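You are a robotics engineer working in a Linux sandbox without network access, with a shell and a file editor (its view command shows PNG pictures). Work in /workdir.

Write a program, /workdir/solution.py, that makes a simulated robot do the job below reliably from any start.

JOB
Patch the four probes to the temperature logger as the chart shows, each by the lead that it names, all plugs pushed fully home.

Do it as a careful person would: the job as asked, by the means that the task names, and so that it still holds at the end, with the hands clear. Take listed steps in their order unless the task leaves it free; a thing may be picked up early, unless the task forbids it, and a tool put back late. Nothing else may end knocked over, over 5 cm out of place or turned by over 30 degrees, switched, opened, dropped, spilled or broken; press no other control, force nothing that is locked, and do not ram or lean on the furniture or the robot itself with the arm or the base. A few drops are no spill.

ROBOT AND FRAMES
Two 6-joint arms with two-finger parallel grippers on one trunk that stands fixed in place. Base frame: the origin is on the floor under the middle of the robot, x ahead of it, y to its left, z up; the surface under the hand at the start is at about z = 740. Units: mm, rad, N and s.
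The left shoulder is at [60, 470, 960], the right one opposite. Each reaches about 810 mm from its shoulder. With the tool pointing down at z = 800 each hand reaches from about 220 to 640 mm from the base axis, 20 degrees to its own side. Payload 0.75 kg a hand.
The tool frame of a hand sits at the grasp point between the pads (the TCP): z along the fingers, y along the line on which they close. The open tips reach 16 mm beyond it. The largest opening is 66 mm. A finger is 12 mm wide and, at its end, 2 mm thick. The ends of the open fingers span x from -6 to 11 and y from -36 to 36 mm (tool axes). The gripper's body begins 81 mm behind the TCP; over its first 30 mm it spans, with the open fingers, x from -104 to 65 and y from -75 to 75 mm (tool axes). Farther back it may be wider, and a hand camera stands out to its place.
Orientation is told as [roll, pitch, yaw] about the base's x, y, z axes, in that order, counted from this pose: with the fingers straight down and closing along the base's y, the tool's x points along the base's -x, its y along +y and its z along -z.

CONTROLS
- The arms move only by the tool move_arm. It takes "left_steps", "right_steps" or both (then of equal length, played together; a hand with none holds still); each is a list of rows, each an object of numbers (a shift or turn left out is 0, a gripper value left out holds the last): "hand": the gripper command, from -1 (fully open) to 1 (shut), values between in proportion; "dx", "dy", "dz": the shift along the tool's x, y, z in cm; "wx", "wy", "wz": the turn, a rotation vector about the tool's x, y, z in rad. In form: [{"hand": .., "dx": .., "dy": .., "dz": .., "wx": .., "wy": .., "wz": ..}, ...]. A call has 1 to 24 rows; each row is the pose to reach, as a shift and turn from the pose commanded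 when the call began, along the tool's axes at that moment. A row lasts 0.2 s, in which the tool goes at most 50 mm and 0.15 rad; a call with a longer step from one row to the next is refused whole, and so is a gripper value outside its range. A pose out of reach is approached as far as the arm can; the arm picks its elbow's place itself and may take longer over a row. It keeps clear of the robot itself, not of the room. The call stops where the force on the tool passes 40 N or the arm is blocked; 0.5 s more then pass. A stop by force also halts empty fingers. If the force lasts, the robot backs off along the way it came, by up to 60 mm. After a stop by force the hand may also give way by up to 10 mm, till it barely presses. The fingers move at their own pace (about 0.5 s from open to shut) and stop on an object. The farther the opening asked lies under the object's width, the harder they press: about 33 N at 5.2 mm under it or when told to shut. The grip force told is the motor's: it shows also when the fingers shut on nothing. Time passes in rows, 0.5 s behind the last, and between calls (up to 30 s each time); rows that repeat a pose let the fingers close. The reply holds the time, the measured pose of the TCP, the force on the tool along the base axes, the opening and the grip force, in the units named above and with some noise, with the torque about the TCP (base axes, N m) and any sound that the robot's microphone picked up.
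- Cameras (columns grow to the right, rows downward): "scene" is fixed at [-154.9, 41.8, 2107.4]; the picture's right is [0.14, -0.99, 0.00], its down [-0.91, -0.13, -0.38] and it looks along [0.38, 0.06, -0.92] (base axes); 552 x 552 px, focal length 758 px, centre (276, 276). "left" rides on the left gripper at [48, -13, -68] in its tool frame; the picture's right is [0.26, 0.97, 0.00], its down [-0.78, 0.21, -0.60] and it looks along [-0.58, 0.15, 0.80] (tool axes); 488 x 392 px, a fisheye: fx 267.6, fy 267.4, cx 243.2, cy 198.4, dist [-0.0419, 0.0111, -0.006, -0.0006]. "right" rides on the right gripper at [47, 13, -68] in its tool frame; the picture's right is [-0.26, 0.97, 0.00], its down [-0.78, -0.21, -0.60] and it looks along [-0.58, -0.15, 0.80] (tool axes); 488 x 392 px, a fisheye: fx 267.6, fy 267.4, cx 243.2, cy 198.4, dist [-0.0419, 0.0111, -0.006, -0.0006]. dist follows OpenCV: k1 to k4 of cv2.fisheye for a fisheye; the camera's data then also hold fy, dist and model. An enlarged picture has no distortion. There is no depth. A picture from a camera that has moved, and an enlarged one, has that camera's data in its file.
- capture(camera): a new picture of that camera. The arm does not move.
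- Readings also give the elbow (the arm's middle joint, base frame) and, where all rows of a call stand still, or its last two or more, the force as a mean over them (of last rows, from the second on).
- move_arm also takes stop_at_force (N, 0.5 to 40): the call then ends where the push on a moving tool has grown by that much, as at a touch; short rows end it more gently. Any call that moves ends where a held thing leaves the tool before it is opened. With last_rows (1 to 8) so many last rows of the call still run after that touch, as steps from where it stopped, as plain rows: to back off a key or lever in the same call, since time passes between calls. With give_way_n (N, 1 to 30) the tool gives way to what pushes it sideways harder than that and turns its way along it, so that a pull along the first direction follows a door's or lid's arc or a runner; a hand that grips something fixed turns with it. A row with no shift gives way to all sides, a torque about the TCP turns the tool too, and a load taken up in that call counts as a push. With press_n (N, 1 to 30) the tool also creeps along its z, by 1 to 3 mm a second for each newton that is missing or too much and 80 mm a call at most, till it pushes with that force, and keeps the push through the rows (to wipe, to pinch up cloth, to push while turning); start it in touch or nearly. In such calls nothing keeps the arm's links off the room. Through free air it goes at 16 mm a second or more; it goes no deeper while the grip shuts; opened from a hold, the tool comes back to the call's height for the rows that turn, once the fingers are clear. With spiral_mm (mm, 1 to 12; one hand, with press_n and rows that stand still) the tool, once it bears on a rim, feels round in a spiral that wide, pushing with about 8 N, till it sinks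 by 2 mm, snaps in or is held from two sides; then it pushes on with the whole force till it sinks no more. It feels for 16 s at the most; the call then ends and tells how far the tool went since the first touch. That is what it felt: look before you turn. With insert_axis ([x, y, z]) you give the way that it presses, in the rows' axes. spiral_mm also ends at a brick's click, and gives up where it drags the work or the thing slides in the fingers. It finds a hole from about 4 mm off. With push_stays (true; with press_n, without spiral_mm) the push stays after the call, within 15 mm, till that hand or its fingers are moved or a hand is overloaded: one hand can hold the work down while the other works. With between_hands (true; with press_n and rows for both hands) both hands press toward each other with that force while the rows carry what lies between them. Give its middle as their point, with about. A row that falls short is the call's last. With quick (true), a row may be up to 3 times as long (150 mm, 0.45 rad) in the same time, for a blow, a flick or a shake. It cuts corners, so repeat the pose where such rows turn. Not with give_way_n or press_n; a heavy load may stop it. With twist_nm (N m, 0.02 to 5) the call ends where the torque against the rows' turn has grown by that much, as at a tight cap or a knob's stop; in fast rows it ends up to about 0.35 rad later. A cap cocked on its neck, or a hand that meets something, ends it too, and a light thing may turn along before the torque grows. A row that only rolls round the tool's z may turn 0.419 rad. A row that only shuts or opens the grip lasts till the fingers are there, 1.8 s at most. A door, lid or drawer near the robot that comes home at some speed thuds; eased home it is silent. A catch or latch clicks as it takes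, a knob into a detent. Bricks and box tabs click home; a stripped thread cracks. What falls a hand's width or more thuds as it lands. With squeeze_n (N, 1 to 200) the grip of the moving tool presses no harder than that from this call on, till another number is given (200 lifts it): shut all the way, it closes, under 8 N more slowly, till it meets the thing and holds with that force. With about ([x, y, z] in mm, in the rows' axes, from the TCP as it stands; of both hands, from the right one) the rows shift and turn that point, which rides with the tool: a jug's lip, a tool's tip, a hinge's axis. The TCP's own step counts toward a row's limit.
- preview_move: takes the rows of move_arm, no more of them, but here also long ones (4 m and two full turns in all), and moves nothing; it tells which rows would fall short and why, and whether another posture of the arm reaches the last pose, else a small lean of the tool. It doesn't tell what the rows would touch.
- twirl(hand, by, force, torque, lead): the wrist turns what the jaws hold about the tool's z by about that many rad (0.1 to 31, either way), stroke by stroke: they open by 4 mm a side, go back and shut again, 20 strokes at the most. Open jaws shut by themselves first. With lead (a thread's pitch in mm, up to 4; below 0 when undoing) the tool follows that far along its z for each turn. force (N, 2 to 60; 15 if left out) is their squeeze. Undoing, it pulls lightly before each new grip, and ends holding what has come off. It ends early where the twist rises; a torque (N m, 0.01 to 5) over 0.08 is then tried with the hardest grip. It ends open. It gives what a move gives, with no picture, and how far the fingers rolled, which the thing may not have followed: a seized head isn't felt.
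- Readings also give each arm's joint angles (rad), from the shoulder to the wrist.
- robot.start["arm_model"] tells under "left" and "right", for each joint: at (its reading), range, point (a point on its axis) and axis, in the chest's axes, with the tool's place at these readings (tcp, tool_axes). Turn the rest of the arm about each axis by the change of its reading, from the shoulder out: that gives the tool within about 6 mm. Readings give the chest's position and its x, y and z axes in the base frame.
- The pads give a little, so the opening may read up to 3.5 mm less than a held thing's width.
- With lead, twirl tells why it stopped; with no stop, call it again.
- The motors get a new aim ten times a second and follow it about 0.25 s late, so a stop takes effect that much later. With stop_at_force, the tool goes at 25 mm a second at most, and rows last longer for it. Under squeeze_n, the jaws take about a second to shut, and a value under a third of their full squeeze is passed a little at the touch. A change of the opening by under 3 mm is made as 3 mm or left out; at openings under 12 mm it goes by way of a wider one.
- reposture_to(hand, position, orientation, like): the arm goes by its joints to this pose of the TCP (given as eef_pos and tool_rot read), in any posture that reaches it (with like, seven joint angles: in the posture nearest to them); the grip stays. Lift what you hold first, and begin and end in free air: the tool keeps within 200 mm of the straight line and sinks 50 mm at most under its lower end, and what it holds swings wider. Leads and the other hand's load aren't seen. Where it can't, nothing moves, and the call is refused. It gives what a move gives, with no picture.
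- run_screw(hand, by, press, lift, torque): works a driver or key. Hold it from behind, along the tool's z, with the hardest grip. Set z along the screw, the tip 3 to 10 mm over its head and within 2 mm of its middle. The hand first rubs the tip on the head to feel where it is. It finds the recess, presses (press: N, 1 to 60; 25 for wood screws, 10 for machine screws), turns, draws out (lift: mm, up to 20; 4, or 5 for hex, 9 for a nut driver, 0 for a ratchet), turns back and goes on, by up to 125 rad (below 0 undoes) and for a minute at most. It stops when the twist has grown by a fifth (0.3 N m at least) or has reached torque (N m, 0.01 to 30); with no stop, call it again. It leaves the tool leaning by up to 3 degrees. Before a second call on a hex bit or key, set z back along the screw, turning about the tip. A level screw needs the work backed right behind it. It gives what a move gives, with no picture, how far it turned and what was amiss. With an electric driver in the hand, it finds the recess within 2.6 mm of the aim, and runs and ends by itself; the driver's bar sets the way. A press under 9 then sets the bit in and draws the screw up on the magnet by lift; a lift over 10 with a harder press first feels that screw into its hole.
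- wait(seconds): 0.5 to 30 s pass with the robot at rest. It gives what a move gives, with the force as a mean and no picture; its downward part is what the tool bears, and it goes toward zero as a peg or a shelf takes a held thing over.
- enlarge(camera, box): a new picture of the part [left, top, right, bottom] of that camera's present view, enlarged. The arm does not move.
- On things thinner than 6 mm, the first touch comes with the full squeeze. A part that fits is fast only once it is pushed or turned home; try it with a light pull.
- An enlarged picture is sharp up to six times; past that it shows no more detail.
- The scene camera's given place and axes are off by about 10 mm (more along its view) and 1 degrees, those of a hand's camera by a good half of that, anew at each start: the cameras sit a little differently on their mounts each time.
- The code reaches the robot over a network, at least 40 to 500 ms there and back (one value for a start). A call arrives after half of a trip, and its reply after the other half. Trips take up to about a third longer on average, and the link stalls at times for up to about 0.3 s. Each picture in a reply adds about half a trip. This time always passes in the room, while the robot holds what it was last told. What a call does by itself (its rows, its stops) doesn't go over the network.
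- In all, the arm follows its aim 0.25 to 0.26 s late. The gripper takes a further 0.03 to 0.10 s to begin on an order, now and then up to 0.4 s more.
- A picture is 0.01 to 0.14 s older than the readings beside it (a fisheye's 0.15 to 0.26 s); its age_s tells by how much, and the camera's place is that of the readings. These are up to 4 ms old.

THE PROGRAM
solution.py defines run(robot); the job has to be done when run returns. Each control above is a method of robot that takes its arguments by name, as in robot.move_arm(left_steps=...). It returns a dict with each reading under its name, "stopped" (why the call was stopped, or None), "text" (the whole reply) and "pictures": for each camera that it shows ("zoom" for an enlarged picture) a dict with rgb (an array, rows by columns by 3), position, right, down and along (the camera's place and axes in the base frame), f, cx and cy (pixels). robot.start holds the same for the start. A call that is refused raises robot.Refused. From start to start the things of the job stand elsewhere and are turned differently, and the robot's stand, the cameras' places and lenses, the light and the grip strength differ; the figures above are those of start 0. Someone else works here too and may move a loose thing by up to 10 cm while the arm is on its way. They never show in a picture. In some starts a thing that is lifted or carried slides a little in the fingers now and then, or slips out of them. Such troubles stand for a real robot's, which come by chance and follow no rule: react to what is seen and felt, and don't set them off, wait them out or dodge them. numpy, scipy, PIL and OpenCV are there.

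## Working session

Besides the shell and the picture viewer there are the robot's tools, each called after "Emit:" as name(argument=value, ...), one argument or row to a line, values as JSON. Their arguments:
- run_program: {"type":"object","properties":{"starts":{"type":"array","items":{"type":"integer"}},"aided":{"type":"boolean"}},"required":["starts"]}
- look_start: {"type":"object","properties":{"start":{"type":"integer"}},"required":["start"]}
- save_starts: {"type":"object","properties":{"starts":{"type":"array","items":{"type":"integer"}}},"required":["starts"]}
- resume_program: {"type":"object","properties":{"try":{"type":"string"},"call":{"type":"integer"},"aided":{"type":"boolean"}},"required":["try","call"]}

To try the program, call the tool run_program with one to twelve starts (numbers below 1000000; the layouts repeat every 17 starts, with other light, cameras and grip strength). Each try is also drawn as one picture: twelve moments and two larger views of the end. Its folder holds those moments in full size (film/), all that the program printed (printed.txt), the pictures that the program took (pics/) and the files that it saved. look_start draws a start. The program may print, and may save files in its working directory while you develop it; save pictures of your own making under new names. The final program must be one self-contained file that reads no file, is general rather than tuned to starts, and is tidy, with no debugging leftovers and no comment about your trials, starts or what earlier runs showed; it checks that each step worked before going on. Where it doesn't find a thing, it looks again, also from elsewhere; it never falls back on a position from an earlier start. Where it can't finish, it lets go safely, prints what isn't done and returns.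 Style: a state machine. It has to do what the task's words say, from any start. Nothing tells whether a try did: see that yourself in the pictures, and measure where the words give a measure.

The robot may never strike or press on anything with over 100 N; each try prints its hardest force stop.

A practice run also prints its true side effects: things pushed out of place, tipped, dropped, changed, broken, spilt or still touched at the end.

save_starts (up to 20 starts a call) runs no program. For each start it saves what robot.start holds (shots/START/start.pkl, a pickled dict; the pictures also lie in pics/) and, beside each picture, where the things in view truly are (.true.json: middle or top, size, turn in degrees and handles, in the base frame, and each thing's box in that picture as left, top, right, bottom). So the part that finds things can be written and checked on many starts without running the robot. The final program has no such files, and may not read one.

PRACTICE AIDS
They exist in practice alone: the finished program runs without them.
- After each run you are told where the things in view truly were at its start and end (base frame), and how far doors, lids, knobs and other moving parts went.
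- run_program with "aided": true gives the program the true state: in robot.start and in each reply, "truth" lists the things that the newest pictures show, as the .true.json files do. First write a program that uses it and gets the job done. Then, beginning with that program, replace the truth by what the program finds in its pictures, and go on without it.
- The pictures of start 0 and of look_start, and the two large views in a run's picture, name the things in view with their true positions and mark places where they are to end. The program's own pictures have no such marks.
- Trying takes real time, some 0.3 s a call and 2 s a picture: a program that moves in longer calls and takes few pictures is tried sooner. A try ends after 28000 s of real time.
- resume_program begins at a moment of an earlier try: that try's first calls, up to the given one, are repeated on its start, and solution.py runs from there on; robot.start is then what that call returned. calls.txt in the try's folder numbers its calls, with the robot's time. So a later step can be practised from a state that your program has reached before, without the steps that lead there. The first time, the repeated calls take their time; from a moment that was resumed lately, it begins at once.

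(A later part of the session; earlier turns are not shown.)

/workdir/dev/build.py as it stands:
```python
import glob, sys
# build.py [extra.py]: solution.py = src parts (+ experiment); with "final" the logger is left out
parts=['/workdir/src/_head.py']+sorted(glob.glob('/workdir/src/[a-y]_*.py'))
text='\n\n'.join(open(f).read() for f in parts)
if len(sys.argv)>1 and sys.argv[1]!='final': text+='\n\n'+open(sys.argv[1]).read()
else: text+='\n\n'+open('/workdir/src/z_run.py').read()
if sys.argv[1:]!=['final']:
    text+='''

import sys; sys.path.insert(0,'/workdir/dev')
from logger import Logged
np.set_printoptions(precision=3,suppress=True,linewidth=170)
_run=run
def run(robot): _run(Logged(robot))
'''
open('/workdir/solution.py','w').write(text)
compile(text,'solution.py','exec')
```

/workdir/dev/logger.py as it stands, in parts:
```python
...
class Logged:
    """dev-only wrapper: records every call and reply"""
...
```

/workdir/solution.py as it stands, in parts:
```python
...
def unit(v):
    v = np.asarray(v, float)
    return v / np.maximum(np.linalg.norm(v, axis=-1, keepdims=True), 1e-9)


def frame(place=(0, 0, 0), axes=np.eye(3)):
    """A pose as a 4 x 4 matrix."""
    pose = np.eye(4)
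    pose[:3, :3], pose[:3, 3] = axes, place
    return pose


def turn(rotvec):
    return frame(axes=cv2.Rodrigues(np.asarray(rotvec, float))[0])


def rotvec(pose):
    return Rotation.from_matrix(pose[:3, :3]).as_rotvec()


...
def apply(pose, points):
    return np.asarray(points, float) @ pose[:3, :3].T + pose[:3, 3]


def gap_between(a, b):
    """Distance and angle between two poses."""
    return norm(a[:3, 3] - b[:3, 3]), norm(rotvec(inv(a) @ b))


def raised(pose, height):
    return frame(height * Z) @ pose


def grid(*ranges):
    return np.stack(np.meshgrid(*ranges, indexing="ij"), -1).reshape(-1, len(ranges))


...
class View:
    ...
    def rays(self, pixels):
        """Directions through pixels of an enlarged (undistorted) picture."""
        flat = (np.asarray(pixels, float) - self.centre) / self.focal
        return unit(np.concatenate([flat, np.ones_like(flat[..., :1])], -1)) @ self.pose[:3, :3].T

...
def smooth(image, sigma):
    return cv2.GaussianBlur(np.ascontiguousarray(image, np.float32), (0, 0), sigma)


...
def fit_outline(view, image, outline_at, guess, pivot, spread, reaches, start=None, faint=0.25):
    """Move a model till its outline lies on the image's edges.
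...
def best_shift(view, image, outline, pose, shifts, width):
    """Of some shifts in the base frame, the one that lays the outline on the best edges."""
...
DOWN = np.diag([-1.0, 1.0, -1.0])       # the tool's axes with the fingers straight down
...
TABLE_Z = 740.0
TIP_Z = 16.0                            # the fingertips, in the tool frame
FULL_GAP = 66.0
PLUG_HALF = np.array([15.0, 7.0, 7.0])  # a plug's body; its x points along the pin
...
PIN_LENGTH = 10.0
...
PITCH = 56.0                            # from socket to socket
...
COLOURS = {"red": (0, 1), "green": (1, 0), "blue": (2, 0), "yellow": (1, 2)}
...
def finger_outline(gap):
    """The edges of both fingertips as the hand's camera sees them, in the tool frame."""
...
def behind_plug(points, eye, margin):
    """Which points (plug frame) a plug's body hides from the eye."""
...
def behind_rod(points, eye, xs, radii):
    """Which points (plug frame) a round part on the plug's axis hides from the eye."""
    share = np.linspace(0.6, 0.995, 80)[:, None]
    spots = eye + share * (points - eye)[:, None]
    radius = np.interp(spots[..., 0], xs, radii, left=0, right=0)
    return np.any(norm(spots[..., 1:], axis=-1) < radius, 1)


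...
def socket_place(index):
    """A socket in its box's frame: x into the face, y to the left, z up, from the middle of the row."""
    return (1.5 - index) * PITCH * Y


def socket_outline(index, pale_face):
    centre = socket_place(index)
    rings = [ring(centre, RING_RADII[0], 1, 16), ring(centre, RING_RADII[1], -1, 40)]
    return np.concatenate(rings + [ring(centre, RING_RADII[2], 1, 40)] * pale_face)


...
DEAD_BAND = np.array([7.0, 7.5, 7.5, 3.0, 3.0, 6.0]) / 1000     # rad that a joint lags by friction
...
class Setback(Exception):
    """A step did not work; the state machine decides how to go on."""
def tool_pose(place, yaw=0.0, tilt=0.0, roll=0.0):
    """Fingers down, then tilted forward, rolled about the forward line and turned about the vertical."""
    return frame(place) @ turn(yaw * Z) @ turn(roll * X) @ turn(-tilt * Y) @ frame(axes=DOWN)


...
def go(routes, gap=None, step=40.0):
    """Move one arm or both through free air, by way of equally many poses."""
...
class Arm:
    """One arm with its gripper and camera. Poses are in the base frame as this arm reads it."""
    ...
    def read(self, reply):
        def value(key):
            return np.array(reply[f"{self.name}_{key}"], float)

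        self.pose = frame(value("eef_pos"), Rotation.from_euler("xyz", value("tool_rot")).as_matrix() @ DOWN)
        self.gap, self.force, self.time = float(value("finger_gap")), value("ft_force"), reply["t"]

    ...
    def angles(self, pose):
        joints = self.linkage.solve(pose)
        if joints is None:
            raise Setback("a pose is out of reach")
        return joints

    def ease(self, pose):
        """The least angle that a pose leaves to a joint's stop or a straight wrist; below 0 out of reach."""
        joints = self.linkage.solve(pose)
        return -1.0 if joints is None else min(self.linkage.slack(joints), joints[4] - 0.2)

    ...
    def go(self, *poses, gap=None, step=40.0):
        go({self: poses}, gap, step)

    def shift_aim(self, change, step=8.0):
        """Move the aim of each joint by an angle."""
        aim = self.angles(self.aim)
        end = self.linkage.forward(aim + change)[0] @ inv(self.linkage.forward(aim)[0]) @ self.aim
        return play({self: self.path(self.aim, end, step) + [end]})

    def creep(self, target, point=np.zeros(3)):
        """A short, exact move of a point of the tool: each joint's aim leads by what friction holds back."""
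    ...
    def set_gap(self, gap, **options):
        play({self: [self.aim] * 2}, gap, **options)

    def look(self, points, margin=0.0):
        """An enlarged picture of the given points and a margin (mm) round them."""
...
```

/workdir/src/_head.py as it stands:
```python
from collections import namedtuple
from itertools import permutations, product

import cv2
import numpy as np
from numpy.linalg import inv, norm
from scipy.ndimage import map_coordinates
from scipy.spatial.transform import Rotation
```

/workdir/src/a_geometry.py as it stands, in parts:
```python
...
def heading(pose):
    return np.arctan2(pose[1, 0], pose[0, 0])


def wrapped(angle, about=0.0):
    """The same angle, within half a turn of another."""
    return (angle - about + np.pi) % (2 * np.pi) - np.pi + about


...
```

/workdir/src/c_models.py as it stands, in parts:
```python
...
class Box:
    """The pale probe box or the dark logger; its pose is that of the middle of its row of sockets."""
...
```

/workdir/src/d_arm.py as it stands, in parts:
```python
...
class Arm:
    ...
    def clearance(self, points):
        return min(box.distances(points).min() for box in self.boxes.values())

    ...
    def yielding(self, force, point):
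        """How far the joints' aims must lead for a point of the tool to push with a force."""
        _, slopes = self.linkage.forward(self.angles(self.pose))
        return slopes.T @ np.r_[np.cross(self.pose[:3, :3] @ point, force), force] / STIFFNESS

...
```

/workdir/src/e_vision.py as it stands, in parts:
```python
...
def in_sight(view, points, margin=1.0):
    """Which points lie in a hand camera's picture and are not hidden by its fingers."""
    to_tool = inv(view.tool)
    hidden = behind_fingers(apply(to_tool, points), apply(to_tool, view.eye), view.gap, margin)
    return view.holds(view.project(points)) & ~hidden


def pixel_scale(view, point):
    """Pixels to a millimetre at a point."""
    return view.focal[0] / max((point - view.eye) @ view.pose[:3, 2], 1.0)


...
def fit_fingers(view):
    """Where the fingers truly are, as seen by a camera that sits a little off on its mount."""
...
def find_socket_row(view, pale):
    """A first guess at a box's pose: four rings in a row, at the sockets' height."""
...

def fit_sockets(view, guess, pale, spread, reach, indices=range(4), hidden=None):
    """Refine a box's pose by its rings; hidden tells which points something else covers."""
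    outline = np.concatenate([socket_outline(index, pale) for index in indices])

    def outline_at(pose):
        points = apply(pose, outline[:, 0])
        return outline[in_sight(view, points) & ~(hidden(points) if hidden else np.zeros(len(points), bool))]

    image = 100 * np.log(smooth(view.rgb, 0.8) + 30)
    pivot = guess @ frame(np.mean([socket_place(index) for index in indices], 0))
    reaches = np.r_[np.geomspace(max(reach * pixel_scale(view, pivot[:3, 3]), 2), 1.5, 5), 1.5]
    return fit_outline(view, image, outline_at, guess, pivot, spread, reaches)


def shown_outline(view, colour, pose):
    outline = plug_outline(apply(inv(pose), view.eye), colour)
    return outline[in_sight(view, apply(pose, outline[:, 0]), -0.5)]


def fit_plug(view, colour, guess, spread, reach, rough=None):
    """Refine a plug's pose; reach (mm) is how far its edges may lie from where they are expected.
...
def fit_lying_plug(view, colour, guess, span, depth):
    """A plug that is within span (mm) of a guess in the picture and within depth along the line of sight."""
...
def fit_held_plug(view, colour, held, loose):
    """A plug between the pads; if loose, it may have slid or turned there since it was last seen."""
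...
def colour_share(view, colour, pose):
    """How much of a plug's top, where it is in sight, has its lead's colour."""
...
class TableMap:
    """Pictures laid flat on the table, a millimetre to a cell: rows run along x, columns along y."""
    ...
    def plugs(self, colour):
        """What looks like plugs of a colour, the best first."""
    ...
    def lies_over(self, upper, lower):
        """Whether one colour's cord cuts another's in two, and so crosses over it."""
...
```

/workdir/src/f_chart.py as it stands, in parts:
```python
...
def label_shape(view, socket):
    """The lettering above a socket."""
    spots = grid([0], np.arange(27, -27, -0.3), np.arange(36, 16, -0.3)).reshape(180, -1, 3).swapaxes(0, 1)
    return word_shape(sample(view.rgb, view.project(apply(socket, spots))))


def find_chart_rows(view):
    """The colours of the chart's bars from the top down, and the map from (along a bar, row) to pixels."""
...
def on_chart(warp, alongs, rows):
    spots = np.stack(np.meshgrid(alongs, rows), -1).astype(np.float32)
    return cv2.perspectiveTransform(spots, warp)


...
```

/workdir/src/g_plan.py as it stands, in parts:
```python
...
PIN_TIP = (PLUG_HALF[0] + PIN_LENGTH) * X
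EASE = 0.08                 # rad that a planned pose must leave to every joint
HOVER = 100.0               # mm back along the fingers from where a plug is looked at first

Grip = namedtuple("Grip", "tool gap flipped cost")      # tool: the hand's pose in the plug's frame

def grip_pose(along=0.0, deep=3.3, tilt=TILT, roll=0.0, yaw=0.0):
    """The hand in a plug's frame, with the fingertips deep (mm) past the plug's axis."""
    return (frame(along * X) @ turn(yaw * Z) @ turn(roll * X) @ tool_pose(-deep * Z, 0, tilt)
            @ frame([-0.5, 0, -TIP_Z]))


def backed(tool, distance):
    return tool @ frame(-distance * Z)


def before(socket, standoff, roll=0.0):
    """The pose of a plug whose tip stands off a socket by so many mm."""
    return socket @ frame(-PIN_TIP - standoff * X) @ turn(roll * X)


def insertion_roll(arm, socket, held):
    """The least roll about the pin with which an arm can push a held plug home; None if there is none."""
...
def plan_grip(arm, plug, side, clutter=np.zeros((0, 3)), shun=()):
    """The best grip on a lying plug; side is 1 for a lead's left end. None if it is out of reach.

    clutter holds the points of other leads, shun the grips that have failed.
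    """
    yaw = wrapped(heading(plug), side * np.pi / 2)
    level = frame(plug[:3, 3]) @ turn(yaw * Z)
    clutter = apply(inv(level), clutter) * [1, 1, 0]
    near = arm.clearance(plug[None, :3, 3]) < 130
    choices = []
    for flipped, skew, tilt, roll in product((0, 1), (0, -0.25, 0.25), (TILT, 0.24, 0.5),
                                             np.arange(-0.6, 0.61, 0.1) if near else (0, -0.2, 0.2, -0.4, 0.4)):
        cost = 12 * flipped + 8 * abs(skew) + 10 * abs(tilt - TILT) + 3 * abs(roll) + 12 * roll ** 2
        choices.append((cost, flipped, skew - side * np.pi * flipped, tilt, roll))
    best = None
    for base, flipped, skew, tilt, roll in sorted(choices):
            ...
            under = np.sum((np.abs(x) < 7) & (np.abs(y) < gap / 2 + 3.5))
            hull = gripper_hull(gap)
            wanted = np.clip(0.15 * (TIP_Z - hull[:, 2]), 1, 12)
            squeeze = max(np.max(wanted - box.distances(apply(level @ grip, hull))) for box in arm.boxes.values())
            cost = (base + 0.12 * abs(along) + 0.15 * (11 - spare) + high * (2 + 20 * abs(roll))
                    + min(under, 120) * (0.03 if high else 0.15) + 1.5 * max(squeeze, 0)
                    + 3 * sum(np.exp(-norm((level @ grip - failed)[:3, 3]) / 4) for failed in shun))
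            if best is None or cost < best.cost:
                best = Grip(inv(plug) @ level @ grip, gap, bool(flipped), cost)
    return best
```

```bash
cd /workdir && python3 - <<'E'
s=open('src/g_plan.py').read()
s=s.replace("# tool: the hand's pose in the plug's frame","# tool: the hand's pose in the levelled plug's frame")
s=s.replace("Grip(inv(plug) @ level @ grip,","Grip(grip,")
s=s.replace("    level = frame(plug[:3, 3]) @ turn(yaw * Z)\n","    level = levelled(plug)\n")
s=s.replace('''def before(''','''def levelled(plug):
    return frame(plug[:3, 3]) @ turn(heading(plug) * Z)


def before(''')
s+='''

def first_easy(arm, poses):
    """The first of some poses that an arm reaches with ease."""
    for pose in poses:
        if arm.ease(pose) > EASE:
            return pose
    raise Setback("a pose is out of reach")


def lookout(arm, place, tilt):
    """A pose for a picture, drawn toward the arm's shoulder as far as need be."""
    homeward = np.array([200, arm.side * 380, place[2]]) - place
    return first_easy(arm, (tool_pose(place + share * homeward, 0, tilt) for share in np.arange(0, 1.01, 0.1)))


def free_spot(arm, held, side, taker, anchor, clutter):
    """Where an arm can lay a held plug so that the taker can grip it well; anchor is the lead's other end."""
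    here, nearest = (arm.pose @ held)[:3, 3], cKDTree(clutter[:, :2]) if len(clutter) else None
    face = min(box.pose[0, 3] for box in arm.boxes.values())
    spots = grid(face - np.arange(100, 221, 15), here[1] + np.arange(-300, 301, 15), [arm.table + PLUG_HALF[2]])
    room = np.minimum(nearest.query(spots[:, :2])[0], 35) if nearest else np.full(len(spots), 35)
    costs = norm(spots - here, axis=1) / 100 + (35 - room) / 6 + np.maximum(norm(spots - anchor, axis=1) - 490, 0)
    for spot in spots[np.argsort(costs)]:
        away = np.arctan2(*(spot - anchor)[1::-1])
        for yaw in sorted(side * np.radians([80, 55, 30]), key=lambda yaw: abs(wrapped(yaw - away))):
            plug = frame(spot) @ turn(yaw * Z)
            if (min(arm.ease(raised(plug @ inv(held), up)) for up in (0, 60)) > EASE
                    and min(taker.ease(backed(plug @ grip_pose(), back)) for back in (0, HOVER)) > 2 * EASE):
                return plug
    raise Setback("there is no free place to lay a plug down")
'''
open('src/g_plan.py','w').write(s)
open('src/_head.py','w').write('''"""Patch four probes to a temperature logger as the chart shows.

The hand cameras find the boxes, the chart and the leads. Both hands take a lead by its plugs, carry
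it to its sockets and push each plug in till it snaps. The job runs as a state machine (class Job).
"""
from collections import namedtuple
from enum import Enum, auto
from itertools import permutations, product

import cv2
import numpy as np
from numpy.linalg import inv, norm
from scipy.ndimage import map_coordinates
from scipy.spatial import cKDTree
from scipy.spatial.transform import Rotation
''')
s=open('dev/build.py').read()
s=s.replace("if sys.argv[1:]!=['final']:","""import re
if sys.argv[1:]==['final']:
    text=re.sub(r'^ *(log|note)\\(.*\\n','',text,flags=re.M)
else:""").replace("def run(robot): _run(Logged(robot))","""_out=open('debug.txt','w')
def log(*a): print(f'[{_rb.n}]',*[round(float(x),2) if isinstance(x,(float,np.floating)) else x.round(1) if isinstance(x,np.ndarray) else x for x in a],file=_out,flush=True)
def note(tag,data): _rb.note(tag,data)
def run(robot):
    global _rb
    _rb=Logged(robot); _run(_rb)""")
open('dev/build.py','w').write(s)
E
cat > src/z_run.py <<'E'
# --------------------------------------------------------------------------- the job

OPEN = FULL_GAP
HOLDING = (10.0, 15.8)      # the openings that the fingers read round one plug
HANDS_APART = 260.0
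MOST_SETBACKS = 8           # for one plug


class State(Enum):
    CALIBRATE = auto()
    FIND_BOXES = auto()
    READ_CHART = auto()
    MEASURE_SOCKETS = auto()
    SURVEY = auto()
    PICK = auto()
    LIFT = auto()
    BRING = auto()
    ALIGN = auto()
    PUSH = auto()
    RELEASE = auto()
    LAY_DOWN = auto()
    RECOVER = auto()
    INSPECT = auto()
    FINISH = auto()
    DONE = auto()


class End:
    """One end of a lead, and the socket that it is meant for."""

    def __init__(self, colour, pale, index):
        self.colour, self.pale, self.index, self.side = colour, pale, index, 1 if pale else -1
        self.arm = self.box = None          # the arm that reaches the socket, and the box's pose as it reads it
        self.sightings = {}                 # by arm, where the plug was last seen lying
        self.holder = self.held = None      # the arm that has the plug, and the plug's pose in its tool
        self.roll = 0.0                     # how far the plug is rolled about its pin to go in
        self.failed_grips, self.setbacks = [], 0
        self.home = False

    def __str__(self):
        return f"the {self.colour} plug for socket {self.index + 1} of the {'probe box' if self.pale else 'logger'}"

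    @property
    def socket(self):
        return self.box @ frame(socket_place(self.index))

    @property
    def plug(self):
        return self.holder.pose @ self.held

    @property
    def place(self):
        """Roughly where the plug is, if that is known."""
        if self.holder:
            return self.plug[:3, 3]
        if self.home:
            return apply(self.socket, -PLUG_HALF[0] * X)
        return next((pose[:3, 3] for pose in self.sightings.values()), None)


class Job:
    """Each state is a method that returns the next state, or raises Setback."""

    def __init__(self, robot):
        self.robot = robot
        self.left, self.right = self.arms = Arm(robot, "left"), Arm(robot, "right")
        self.labels, self.maps = {}, {}
        self.ends = []                      # all eight
        self.picks = []                     # the (end, arm) still to be gripped for the lead in hand
        self.end = None                     # the one being worked on
        self.setbacks = self.surveys = 0

    def run(self):
        state = State.CALIBRATE
        while state is not State.DONE:
            log(state.name, self.end)
            try:
                state = getattr(self, state.name.lower())()
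            except (Setback, self.robot.Refused, np.linalg.LinAlgError) as trouble:
                log("SETBACK", trouble)
                state = self.after_setback(state, trouble)

    def after_setback(self, state, trouble):
        print(f"{state.name.lower()}: {trouble}")
        self.setbacks += 1
        if state is State.FINISH:
            return State.DONE
        if state.value < State.SURVEY.value:
            return state if self.setbacks < 4 else State.FINISH
        if self.end:
            self.end.setbacks += 1
        return State.RECOVER if self.setbacks < 40 else State.FINISH

    def other(self, arm):
        return self.right if arm is self.left else self.left

    def mate(self, end):
        return next(mate for mate in self.ends if mate.colour == end.colour and mate is not end)

    def in_hand(self):
        return [end for end in self.ends if end.holder]

    def perch(self, arm, variant=0):
        """Where an arm waits, high over its half of the table, which its camera then overlooks."""
        x, y = arm.boxes[arm.side > 0].pose[:2, 3] if arm.boxes else (500, 70 + arm.side * 150)
        forward, outward = ((0, 0), (70, -90), (40, 110), (-30, -60))[variant % 4]
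        return lookout(arm, np.array([max(x - 255 + forward, 185), y + arm.side * (100 + outward), 1130]), 0.12)

    # ---- getting to know the bench

    def calibrate(self):
        """Find out how each camera sits on its hand, by the look of the fingers."""
        go({arm: [self.perch(arm, self.setbacks)] for arm in self.arms}, gap=50)
        for arm in self.arms:
            view = arm.look(apply(arm.pose, finger_outline(arm.gap)[:, 0]), 10)
            fit = fit_fingers(view)
            log("fingers", fit.found.mean())
            if fit.found.mean() < 0.7:
                raise Setback(f"the {arm.name} camera does not show the fingers clearly")
            arm.fix = inv(arm.mount) @ inv(fit.pose) @ view.pose
            note("fix", (arm.name, arm.fix))
        return State.FIND_BOXES

    def locate_box(self, arm, pale, guesses):
        """Look for a box at each guess in turn. Returns it and a close view of its face, or None twice."""
        for x, y in guesses:
            for _ in range(2):
                arm.go(lookout(arm, np.array([x - 160, y, 1000]), 0.55), gap=OPEN)
                rough = find_socket_row(arm.look(grid([x - 70, x + 70], [y - 200, y + 200], [780]), 15), pale)
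                view = arm.look(apply(rough, grid([0], [-112, 112], [-12, 38])))
                fit = fit_sockets(view, rough, pale, [0.05] * 3 + [15] * 3, 2.5)
                met = fit.found.sum() / len(socket_outline(0, pale))
                log("box", arm.name, pale, fit.pose[:3, 3], met)
                if met > 3.3:
                    return Box(fit.pose, pale), view
                if met < 1.5:
                    break
                x, y = fit.pose[:2, 3]
        return None, None

    def find_boxes(self):
        for arm in self.arms:
            pale, middle = arm.side > 0, 80 + arm.side * 160
            box, view = self.locate_box(arm, pale, [(510, middle + shift) for shift in (0, 150, -150)])
            if box is None:
                raise Setback(f"the {'probe box' if pale else 'logger'} is not to be seen")
            arm.boxes[pale] = box
            self.labels[pale] = [label_shape(view, box.socket(index)) for index in range(4)]
            arm.go(self.perch(arm, 2))
        for arm in self.arms:
            known = self.other(arm).boxes[arm.side < 0]
            arm.boxes[known.pale] = self.locate_box(arm, known.pale, [known.pose[:2, 3]])[0] or known
            arm.go(self.perch(arm, 2))
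        return State.READ_CHART

    def read_chart(self):
        middle = np.mean([box.pose[:3, 3] for box in self.left.boxes.values()], 0)
        for arm, aside, tilt in product(self.arms, (70, -40, 170), (1.1, 1.25)):
            arm.go(lookout(arm, np.array([middle[0] - 140, middle[1] + arm.side * aside, 1090]), tilt))
            view = arm.look(grid([middle[0] + 230], middle[1] + np.array([-330, 380]), [800, 1020]))
            rows = find_chart_rows(view)
            if rows:
                corners = on_chart(rows[1], (-1.2, 1.7), (-0.8, 3.6)).reshape(-1, 2)
                view = arm.look(view.eye + 500 * view.rays(corners))
            patches = read_chart(view, [self.labels[True], self.labels[False]])
            arm.go(self.perch(arm, 2))
            if patches:
                print("chart:", ", ".join(f"probe {a + 1} - {name} - CH {b + 1}" for name, (a, b) in patches.items()))
                self.ends = [End(colour, pale, index) for colour, sockets in patches.items()
                             for pale, index in zip((True, False), sockets)]
                return State.MEASURE_SOCKETS
        raise Setback("the chart cannot be read")

    def measure_sockets(self):
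        """Give each socket an arm that reaches it, and let that arm see it from where it will work."""
        nominal = inv(grip_pose())
        for end in self.ends:
            rolls = {arm: insertion_roll(arm, arm.boxes[end.pale].socket(end.index), nominal) for arm in self.arms}
            able = [arm for arm in self.arms if rolls[arm] is not None]
            if not able:
                raise Setback(f"no arm reaches the socket of {end}")
            end.arm = min(able, key=lambda arm: abs(rolls[arm]) + 0.58 * (arm.side != end.side))
            end.roll, end.box = rolls[end.arm], end.arm.boxes[end.pale].pose
        for arm in self.arms:
            for end in sorted((end for end in self.ends if end.arm is arm), key=lambda end: -end.socket[1, 3]):
                arm.go(raised(before(end.socket, 40, end.roll), 15) @ grip_pose(), gap=OPEN)
                view = arm.look(apply(end.socket, grid([0], [-PITCH, PITCH], [0])), 22)
                steps = np.arange(-15, 15.1, 1.0)
                _, rough = best_shift(view, 100 * np.log(view.rgb + 30), socket_outline(end.index, end.pale), end.box,
                                      grid([-5, 0, 5], steps, steps), 0.8 * pixel_scale(view, end.socket[:3, 3]))
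                near = [index for index in range(4) if abs(index - end.index) < 2]
                fit = fit_sockets(view, rough, end.pale, [0.03] * 3 + [8] * 3, 2, near)
                log("socket", end, arm.name, end.roll, (fit.pose - end.box)[:3, 3], np.degrees(rotvec(fit.pose)), fit.found.mean(), len(fit.found))
                if fit.found.mean() < 0.7:
                    raise Setback(f"the socket of {end} is not to be seen")
                end.box = fit.pose
            arm.go(self.perch(arm))
        return State.SURVEY

    # ---- taking up a lead

    def map_table(self, arms, variant):
        """Look at the table from above and note where each loose plug lies."""
        go({arm: [self.perch(arm, variant)] for arm in arms}, gap=OPEN)
        for arm in arms:
            face, y = arm.boxes[arm.side > 0].pose[0, 3], arm.pose[1, 3]
            views = [arm.look(grid([face - 310, face + 40], [y + a, y + b], [TABLE_Z])) for a, b in ((-280, 15), (-15, 280))]
            self.maps[arm] = TableMap(views, (face - 370, y - 340), (face + 140, y + 340), arm.table + 7, arm.boxes.values())
            self.maps[arm].eye = views[0].eye
        for colour in COLOURS:
            lead = [end for end in self.ends if end.colour == colour]
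            loose = [end for end in lead if not end.home and not end.holder]
            found = []
            for score, arm, pose in sorted(((plug.score, arm, plug.pose) for arm in arms
                                            for plug in self.maps[arm].plugs(colour)), key=lambda seen: -seen[0]):
                sight = unit(pose[:3, 3] - self.maps[arm].eye)
                if any(norm(np.cross(sight, end.place - pose[:3, 3])) < 40 for end in lead if end not in loose):
                    continue
                same = [seen for seen in found if any(gap_between(pose, other)[0] < 50 for other in seen.values())]
                if same:
                    same[0].setdefault(arm, pose)
                else:
                    found.append({arm: pose})
            found = sorted(found[:len(loose)], key=lambda seen: -next(iter(seen.values()))[1, 3])
            if len(found) == 1 and len(loose) == 2:
                found = found + [{}] if next(iter(found[0].values()))[1, 0] > 0 else [{}] + found
            for end, seen in zip(loose, found + [{}, {}]):
                end.sightings = seen

    def clutter(self, table_map, colour):
        return table_map.points(np.any([mask for name, mask in table_map.masks.items() if name != colour], 0))

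    def grip_for(self, end, arm):
        plug = end.sightings.get(arm, next(iter(end.sightings.values()), None))
        return None if plug is None else plan_grip(arm, plug, end.side)

    def survey(self):
        """Choose the next lead, and the hands that take its plugs."""
        self.end = None
        open_ends = [end for end in self.ends if not end.home and end.setbacks < MOST_SETBACKS]
        if not open_ends:
            return State.INSPECT
        colours = sorted({end.colour for end in open_ends})
        for variant in range(4):
            self.map_table(self.arms, variant)
            log("seen", [(end.colour[0], end.side, end.place.round() if end.sightings else None) for end in open_ends])
            for colour in sorted(colours, key=lambda colour: self.rank(colour, colours)):
                lead = [end for end in open_ends if end.colour == colour]
                if variant < 2 and not all(end.sightings for end in lead):
                    break
                self.picks = []
                for end in lead:
                    first = end.arm if len(lead) == 1 else self.arms[end.side < 0]
                    free = [arm for arm in (first, self.other(first)) if arm not in [pick[1] for pick in self.picks]]
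                    self.picks += [(end, arm) for arm in free if self.grip_for(end, arm)][:1]
                if self.picks:
                    return State.PICK
        for end in open_ends:
            end.setbacks += MOST_SETBACKS // 2
        raise Setback("no loose plug is to be seen within reach")

    def rank(self, colour, colours):
        """A lead that is half done comes first, then one that lies on top, then the one nearest the boxes."""
        lead = [end for end in self.ends if end.colour == colour]
        above = sum(any(chart.lies_over(other, colour) for chart in self.maps.values()) for other in colours if other != colour)
        back = max([end.place[0] for end in lead if end.sightings], default=0)
        return sum(end.setbacks for end in lead) // 3, not any(end.home for end in lead), above, -back

    def see_lying(self, arm, end, plug, span, depth):
        view = arm.look(plug[:3, 3], 26 + 2 * span)
        fit = fit_lying_plug(view, end.colour, plug, span, depth)
        share = colour_share(view, end.colour, fit.pose)
        log("lying", fit.pose[:3, 3], np.degrees(Rotation.from_matrix(fit.pose[:3, :3]).as_euler("xyz")), fit.found.mean(), share)
        if fit.found.mean() < 0.35 or share < 0.4:
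            raise Setback(f"{end} is no longer where it was")
        return fit.pose

    def hover(self, arm, tool, gap):
        """Come down from above to a place back along the fingers from a grip."""
        pose = first_easy(arm, (backed(tool, back) for back in (HOVER, 0.75 * HOVER, 50)))
        route = [first_easy(arm, (raised(pose, up) for up in (70, 35, 0))), pose]
        if gap_between(arm.aim, pose)[1] < 0.6 and gap_between(arm.aim, pose)[0] < 100:
            route = [pose]
        elif arm.aim[2, 3] < route[0][2, 3]:
            route = [first_easy(arm, (raised(arm.aim, up) for up in (70, 35, 0)))] + route
        arm.go(*route, gap=gap)

    def pick(self):
        end, arm = self.picks[0]
        self.end = end
        grip = self.grip_for(end, arm)
        if grip is None:
            raise Setback(f"{end} is out of sight or reach")
        plug = end.sightings.get(arm, next(iter(end.sightings.values())))
        self.hover(arm, levelled(plug) @ grip.tool, OPEN)
        view = arm.look(plug[:3, 3], 65)
        around = TableMap([view], plug[:2, 3] - 110, plug[:2, 3] + 110, plug[2, 3], arm.boxes.values(), 6)
        seen = around.plugs(end.colour)
        if not seen:
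            raise Setback(f"{end} is no longer where it was")
        plug = min(seen, key=lambda sighting: gap_between(sighting.pose, plug)[0]).pose
        plug = self.see_lying(arm, end, plug, 5, 14)
        around = TableMap([view], plug[:2, 3] - 45, plug[:2, 3] + 45, plug[2, 3] - 4, arm.boxes.values())
        grip = plan_grip(arm, plug, end.side, self.clutter(around, end.colour), end.failed_grips)
        if grip is None:
            raise Setback(f"{end} is out of reach")
        log("grip", apply(grip.tool, TIP_Z * Z), Rotation.from_matrix(grip.tool[:3, :3] @ DOWN).as_euler("ZXY") * 57.3, grip.gap, grip.cost, arm.clearance(plug[None, :3, 3]))
        if gap_between(arm.aim, levelled(plug) @ grip.tool)[1] > 0.35:
            self.hover(arm, levelled(plug) @ grip.tool, OPEN)
            plug = self.see_lying(arm, end, plug, 14, 8)
        arm.go(backed(levelled(plug) @ grip.tool, 42), gap=grip.gap + 8)
        plug = self.see_lying(arm, end, plug, 9, 5)
        arm.set_gap(grip.gap)
        arm.creep(backed(levelled(plug) @ grip.tool, 17), TIP_Z * Z)
        plug = self.see_lying(arm, end, plug, 3, 2)
        tool = levelled(plug) @ grip.tool
        end.failed_grips.append(tool)
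        for _ in range(2):
            arm.creep(tool, TIP_Z * Z)
            log("at", apply(inv(tool) @ arm.pose, TIP_Z * Z) - TIP_Z * Z, arm.force)
            if norm(apply(arm.pose, TIP_Z * Z) - apply(tool, TIP_Z * Z)) < 1.3:
                break
        held = inv(arm.pose) @ plug
        arm.set_gap(0)
        log("gap", arm.gap)
        if not HOLDING[0] < arm.gap < HOLDING[1]:
            raise Setback(f"the fingers did not close on {end} alone")
        end.holder, end.held = arm, between_pads(held)
        end.failed_grips.pop()
        self.picks.pop(0)
        if grip.flipped:
            self.picks = []
            return State.LAY_DOWN
        return State.PICK if self.picks else State.LIFT

    def lift(self):
        """Raise the held plugs clear of the other leads and the boxes, giving their cord a little slack."""
        routes = {}
        for end in self.in_hand():
            arm = end.holder
            if end.plug[2, 3] > arm.table + 30:
                continue
            slack = frame(-6 * end.plug[:3, 0])
            away = frame(-X * max(75 - arm.clearance(end.plug[None, :3, 3]), 0))
            first = first_easy(arm, (shift @ backed(arm.aim, back) for shift in (slack, np.eye(4)) for back in (25, 12)))
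            upper = [away @ slack @ raised(first, up) for up in (45, 25)]
            routes[arm] = [first, first_easy(arm, upper + [first])]
        if routes:
            go(routes, step=15)
        return State.BRING

    # ---- putting a plug in

    def see_held(self, end, loose, view=None):
        """Find the plug in the fingers anew."""
        arm = end.holder
        if arm.gap < HOLDING[0]:
            raise Setback(f"{end} has slipped out")
        view = view or arm.look(end.plug[:3, 3], 30)
        fit = fit_held_plug(view, end.colour, end.held, loose)
        if not loose and gap_between(fit.pose, view.tool @ end.held)[0] > 1:
            fit = fit_held_plug(view, end.colour, end.held, True)
        share = colour_share(view, end.colour, fit.pose)
        log("held", apply(inv(view.tool) @ fit.pose, [0, 0, 0]), grip_figures(inv(view.tool) @ fit.pose) * [1, 1, 57.3], fit.found.mean(), share)
        if fit.found.mean() < 0.3 or share < 0.5:
            return False
        end.held = inv(view.tool) @ fit.pose
        return True

    def ready(self, end):
        """Whether a plug lies so in the hand that this hand can put it in; sets the roll for that."""
        if end.holder is not end.arm or end.setbacks >= MOST_SETBACKS or not well_held(end.held):
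            return False
        roll = insertion_roll(end.arm, end.socket, end.held)
        end.roll = end.roll if roll is None else roll
        return roll is not None

    def bring(self):
        """Carry one plug to above its socket, while the other hand holds the other end nearby."""
        held = self.in_hand()
        if not held:
            return State.SURVEY
        ready = [end for end in held if self.see_held(end, True) and self.ready(end)]
        self.end = end = (ready or held)[0]
        if not ready:
            return State.LAY_DOWN
        routes = {end.arm: [raised(before(end.socket, 25, end.roll), 45) @ inv(end.held)]}
        for mate in held:
            if mate is not end:
                shift = max(HANDS_APART - mate.side * (mate.socket - end.socket)[1, 3], 0) * mate.side * Y
                poses = (frame(shift + 40 * Z) @ before(mate.socket, standoff, roll) @ inv(mate.held)
                         for standoff in (60, 100, 140, 180, 220) for roll in (0, mate.roll))
                routes[mate.holder] = [first_easy(mate.holder, poses)]
        go(routes, step=22)
        return State.ALIGN

    def see_socket(self, end, loose):
        """Find the held plug and its socket in one picture. Returns the pin's tip in the socket's frame."""
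        arm = end.arm
        view = arm.look([end.socket[:3, 3], apply(end.plug, -PIN_TIP)], 16)
        if not self.see_held(end, loose, view):
            raise Setback(f"{end} is not to be made out in the fingers")
        fit = fit_ring_past_plug(view, end.box, end.pale, end.index, view.tool @ end.held, 5 if loose else 2)
        moved = (fit.pose - end.box)[:3, 3]
        if fit.found.sum() >= 14 and fit.found.mean() > 0.5:
            end.box = fit.pose
        log("ring", moved, fit.found.mean(), len(fit.found), "tip", apply(inv(end.socket) @ end.plug, PIN_TIP), np.degrees(rotvec(inv(before(end.socket, 0, end.roll)) @ end.plug)), "F", arm.force)
        return apply(inv(end.socket) @ end.plug, PIN_TIP)

    def align(self):
        """Bring the pin square before the hole, looking after each step."""
        end, arm = self.end, self.end.arm
        if not self.see_held(end, True) or not self.ready(end):
            return State.LAY_DOWN
        arm.go(before(end.socket, 17, end.roll) @ inv(end.held), step=15)
        self.see_socket(end, True)
        for standoff in (9, 4, 3, 3, 3, 3, 3):
            if not self.ready(end):
                return State.LAY_DOWN
            arm.creep(before(end.socket, standoff, end.roll) @ inv(end.held), apply(end.held, PIN_TIP))
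            tip = self.see_socket(end, False)
            if tip[0] > -5.5 and norm(tip[1:]) < 0.9:
                break
        if norm(tip[1:]) > 2:
            raise Setback(f"{end} does not line up with its socket")
        return State.PUSH

    def push(self):
        """Push along the pin, harder and harder, till the plug snaps home."""
        end, arm = self.end, self.end.arm
        axis, point = end.socket[:3, 0], apply(end.held, PIN_TIP)
        tip = apply(inv(end.socket) @ end.plug, PIN_TIP)
        start, rest = arm.pose, arm.angles(arm.aim) - arm.lag - arm.angles(arm.pose)
        centred = frame(-end.socket[:3, 1:3] @ tip[1:]) @ start
        snapped, depth = False, tip[0]

        def press(reach, force):
            wanted = arm.angles(frame((reach - tip[0]) * axis) @ centred)
            travel = wanted - arm.angles(frame(-3 * axis + (reach - tip[0]) * axis) @ centred)
            lead = 0.8 * DEAD_BAND * np.clip(travel / 0.002, -1, 1) * (force > 0)
            reply = arm.shift_aim(wanted + rest + lead + arm.yielding(force * axis, point) - arm.angles(arm.aim), 4)
            log("press", reach, force, apply(inv(end.socket) @ end.plug, PIN_TIP), arm.force, reply.get("heard"), reply["stopped"])
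            return reply, apply(inv(end.socket) @ end.plug, PIN_TIP)[0]

        for force in (1, 3, 6, 10, 14, 18, 22, 26, 30):
            reply, depth = press(min(max(depth, 0) + 3, PIN_LENGTH), force)
            snapped = "snap" in str(reply.get("heard"))
            if snapped or reply["stopped"] or (force >= 10 and depth < 2.5):
                break
        if reply["stopped"]:
            depth = apply(inv(end.socket) @ end.plug, PIN_TIP)[0]
        else:
            press(depth, 0)
        depth = self.see_socket(end, False)[0]
        if snapped and depth > PIN_LENGTH - 2 or depth > PIN_LENGTH - 0.6:
            return State.RELEASE
        raise Setback(f"{end} did not go home")

    def release(self):
        end, arm = self.end, self.end.arm
        end.home, end.holder, end.sightings = True, None, {}
        arm.set_gap(28)
        arm.go(first_easy(arm, (backed(arm.aim, back) for back in (45, 30))), step=15)
        log("seated", self.seated_depth(end))
        self.withdraw(arm)
        self.end = None
        return State.BRING

    def seated_depth(self, end):
        """How deep a plug's pin is in its socket, seen with the hand above it; None if it is not there."""
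        view = end.arm.look(apply(end.socket, -16 * X), 36)
        plug = before(end.socket, -PIN_LENGTH, end.roll)
        box = fit_ring_past_plug(view, end.box, end.pale, end.index, plug, 6).pose
        socket = box @ frame(socket_place(end.index))
        plug = before(socket, -PIN_LENGTH, end.roll)
        rough = [plug], np.outer(np.arange(-9, 1.1, 0.75), socket[:3, 0])
        fit = fit_plug(view, end.colour, plug, [0.15, 0.02, 0.02, 5, 0.2, 0.2], 1.5, rough)
        log("seat fit", fit.found.mean(), (box - end.box)[:3, 3])
        if fit.found.mean() < 0.3 or colour_share(view, end.colour, fit.pose) < 0.4:
            return None
        return apply(inv(socket) @ fit.pose, PIN_TIP)[0]

    def withdraw(self, arm):
        """Take an empty hand up and away."""
        ups = [frame([-back, 0, up]) @ arm.aim for up in (70, 40, 0) for back in (20, 50, 0)]
        arm.go(next((pose for pose in ups if arm.ease(pose) > 0.02), arm.aim), self.perch(arm))

    # ---- when things go otherwise

    def lay_down(self):
        """Put a plug on a free spot of the table, to be gripped anew."""
        end, arm = self.end, self.end.holder
        clutter = np.concatenate([self.clutter(chart, end.colour) for chart in self.maps.values()])
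        anchor = self.mate(end).place
        anchor = end.place - 450 * end.side * Y if anchor is None else anchor
        tool = free_spot(arm, end.held, end.side, end.arm, anchor, clutter) @ inv(end.held)
        route = [raised(tool, 45), raised(tool, 12)]
        if end.plug[2, 3] < arm.table + 30:
            route.insert(0, first_easy(arm, (backed(arm.aim, back) for back in (35, 20, 0))))
        arm.go(*route, step=18)
        arm.go(raised(tool, -2), step=5)
        log("laid", end.plug[:3, 3], arm.force)
        end.setbacks += 1
        self.let_go(arm)
        self.end = None
        return State.LIFT

    def let_go(self, arm):
        for end in self.in_hand():
            if end.holder is arm:
                end.holder, end.sightings = None, {arm: end.plug}
        arm.set_gap(max(arm.gap, 27))
        arm.go(next((pose for pose in (backed(arm.aim, 40), raised(arm.aim, 30)) if arm.ease(pose) > 0.02), arm.aim), step=15)
        self.withdraw(arm)

    def recover(self):
        """Take stock of what the hands still hold, and go on from there."""
        end, self.end = self.end, None
        for arm in self.arms:
            held = [held for held in self.in_hand() if held.holder is arm]
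            if not held or arm.gap < HOLDING[0]:
                if arm.aim[2, 3] < 1000:
                    self.let_go(arm)
            elif held[0].arm is arm and apply(inv(held[0].socket) @ held[0].plug, PIN_TIP)[0] > -8 and held[0] is end:
                arm.go(frame(-24 * end.socket[:3, 0]) @ arm.aim, step=5)
        if self.picks and self.in_hand() and self.picks[0][0].setbacks % 3:
            self.map_table([self.picks[0][1]], self.picks[0][0].setbacks - 1)
            return State.PICK
        self.picks = []
        return State.LIFT

    def inspect(self):
        """Look at every plug once more."""
        for arm in self.arms:
            for end in sorted((end for end in self.ends if end.home and end.arm is arm), key=lambda end: -end.socket[1, 3]):
                tool = backed(before(end.socket, -PIN_LENGTH, end.roll) @ grip_pose(), 45)
                self.hover(arm, backed(tool, -HOVER), OPEN)
                depth = self.seated_depth(end)
                log("inspect", end, depth)
            self.withdraw(arm)
        return State.FINISH

    def finish(self):
        undone = [str(end) for end in self.ends if not end.home] if self.ends else ["all four leads"]
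        print("not done: " + "; ".join(undone) if undone else "all eight plugs are home")
        for arm in self.arms:
            if arm.aim[2, 3] < 1000:
                self.let_go(arm)
        return State.DONE


def run(robot):
    Job(robot).run()
E
python3 - <<'E'
s=open('/workdir/src/g_plan.py').read()
s=s.replace('''def backed(''','''def grip_figures(held):
    """For a plug's pose in the tool: how far along it the fingertips are, how deep, and the hand's tilt."""
    along = apply(inv(held), [0.5, 0, TIP_Z])[0]
    return np.array([along, TIP_Z - held[2, 3] - along * held[2, 0], np.arcsin(held[2, 0])])


def well_held(held):
    along, deep, tilt = grip_figures(held)
    return -11.5 < along < 7 and deep > -1.5 and 0.17 < tilt < 0.7


def between_pads(held):
    """Where a plug comes to lie in the tool when the pads close on it."""
    across = Y * np.sign(held[1, 1])
    pin = unit(held[:3, 0] * (1 - Y))
    return frame(held[:3, 3] * (1 - Y), np.stack([pin, across, np.cross(pin, across)], 1))


def backed(''',1)
open('/workdir/src/g_plan.py','w').write(s)
s=open('/workdir/src/e_vision.py').read()
a=s.index('def fit_sockets'); b=s.index('def shown_outline')
s=s[:a]+'''def fit_sockets(view, guess, pale, spread, reach, indices=range(4)):
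    """Refine a box's pose by its rings."""
    outline = np.concatenate([socket_outline(index, pale) for index in indices])
    image = 100 * np.log(smooth(view.rgb, 0.8) + 30)
    pivot = guess @ frame(np.mean([socket_place(index) for index in indices], 0))
    reaches = np.r_[np.geomspace(max(reach * pixel_scale(view, pivot[:3, 3]), 2), 1.5, 5), 1.5]
    return fit_outline(view, image, lambda pose: outline[in_sight(view, apply(pose, outline[:, 0]))],
                       guess, pivot, spread, reaches)


def fit_ring_past_plug(view, box, pale, index, plug, span):
    """Shift a box, by up to span (mm) across the line of sight, by what shows of one ring past a plug."""
    outline, image = socket_outline(index, pale), 100 * np.log(smooth(view.rgb, 0.8) + 30)
    centre, eye = apply(box, socket_place(index)), apply(inv(plug), view.eye)

    def outline_at(pose):
        points = apply(pose, outline[:, 0])
        local = apply(inv(plug), points)
        covered = behind_plug(local, eye, 0.4) | behind_rod(local, eye, (15, 25.4), (2.9, 2.9))
        return outline[in_sight(view, points, 0.5) & ~covered]

    sight, scale, start = unit(centre - view.eye), pixel_scale(view, centre), None
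    across = unit(np.cross(Z, sight))
    axes = np.stack([across, np.cross(sight, across), sight], 1)
    if len(outline_at(box)) >= 8:
        steps = np.arange(-span, span + 0.1, 0.5)
        start = best_shift(view, image, outline_at(box), box, grid(steps, steps, [0]) @ axes.T, 0.5 * scale)[1]
    return fit_outline(view, image, outline_at, box, frame(centre, axes), [1e-3] * 3 + [span, span, 0.3],
                       (4, 3, 2, 2), start)


'''+s[b:]
open('/workdir/src/e_vision.py','w').write(s)
E
python3 dev/build.py && python3 -m pyflakes solution.py 2>/dev/null | head
```

```text
(no output)
```

Emit:
run_program(
  starts=[3],
  aided=true,
)

```text
start 3: the program ran to its end; ended at 787 s after 488 calls; force stops 0; side effects: none; picture: runs/013_start3/film.png
truly, at the start (base frame, mm): yellow lead middle [344.0, -22.0, 743.0]; yellow plug middle [349.0, 248.0, 747.0], turned -31.0 degrees; yellow plug middle [339.0, -291.0, 747.0], turned -38.0 degrees; red lead middle [302.0, 128.0, 743.0]; red plug middle [344.0, 395.0, 747.0], turned 19.0 degrees; red plug middle [260.0, -138.0, 747.0], turned -99.0 degrees; blue lead middle [406.0, 62.0, 743.0]; blue plug middle [391.0, 331.0, 747.0], turned -23.0 degrees; blue plug middle [422.0, -207.0, 747.0], turned -113.0 degrees; green lead middle [251.0, -11.0, 743.0]; green plug middle [226.0, 258.0, 747.0], turned -159.0 degrees; green plug middle [276.0, -279.0, 747.0], turned 25.0 degrees
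truly, at the end (base frame, mm): yellow lead middle [374.0, 106.0, 765.0]; yellow plug middle [466.0, 309.0, 786.0], turned -154.0 degrees; yellow plug middle [467.0, -93.0, 786.0], turned -67.0 degrees; red lead middle [337.0, 150.0, 761.0]; red plug middle [467.0, 253.0, 786.0], turned 174.0 degrees; red plug middle [468.0, 19.0, 785.0], turned -79.0 degrees; blue lead middle [359.0, 17.0, 758.0]; blue plug middle [467.0, 197.0, 786.0], turned 141.0 degrees; blue plug middle [468.0, -149.0, 785.0], turned 88.0 degrees; green lead middle [259.0, 69.0, 751.0]; green plug middle [225.0, 285.0, 747.0], turned -80.0 degrees; green plug middle [468.0, -37.0, 785.0], turned 41.0 degrees
calibrate: the right camera does not show the fingers clearly
chart: probe 1 - yellow - CH 3, probe 2 - red - CH 1, probe 3 - blue - CH 4, probe 4 - green - CH 2
pick: the fingers did not close on the green plug for socket 4 of the probe box alone
pick: the fingers did not close on the green plug for socket 4 of the probe box alone
pick: the green plug for socket 4 of the probe box is no longer where it was
pick: the fingers did not close on the green plug for socket 4 of the probe box alone
pick: a pose is out of reach
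pick: the green plug for socket 4 of the probe box is no longer where it was
pick: the green plug for socket 4 of the probe box is no longer where it was
pick: the green plug for socket 4 of the probe box is no longer where it was
not done: the green plug for socket 4 of the probe box
```

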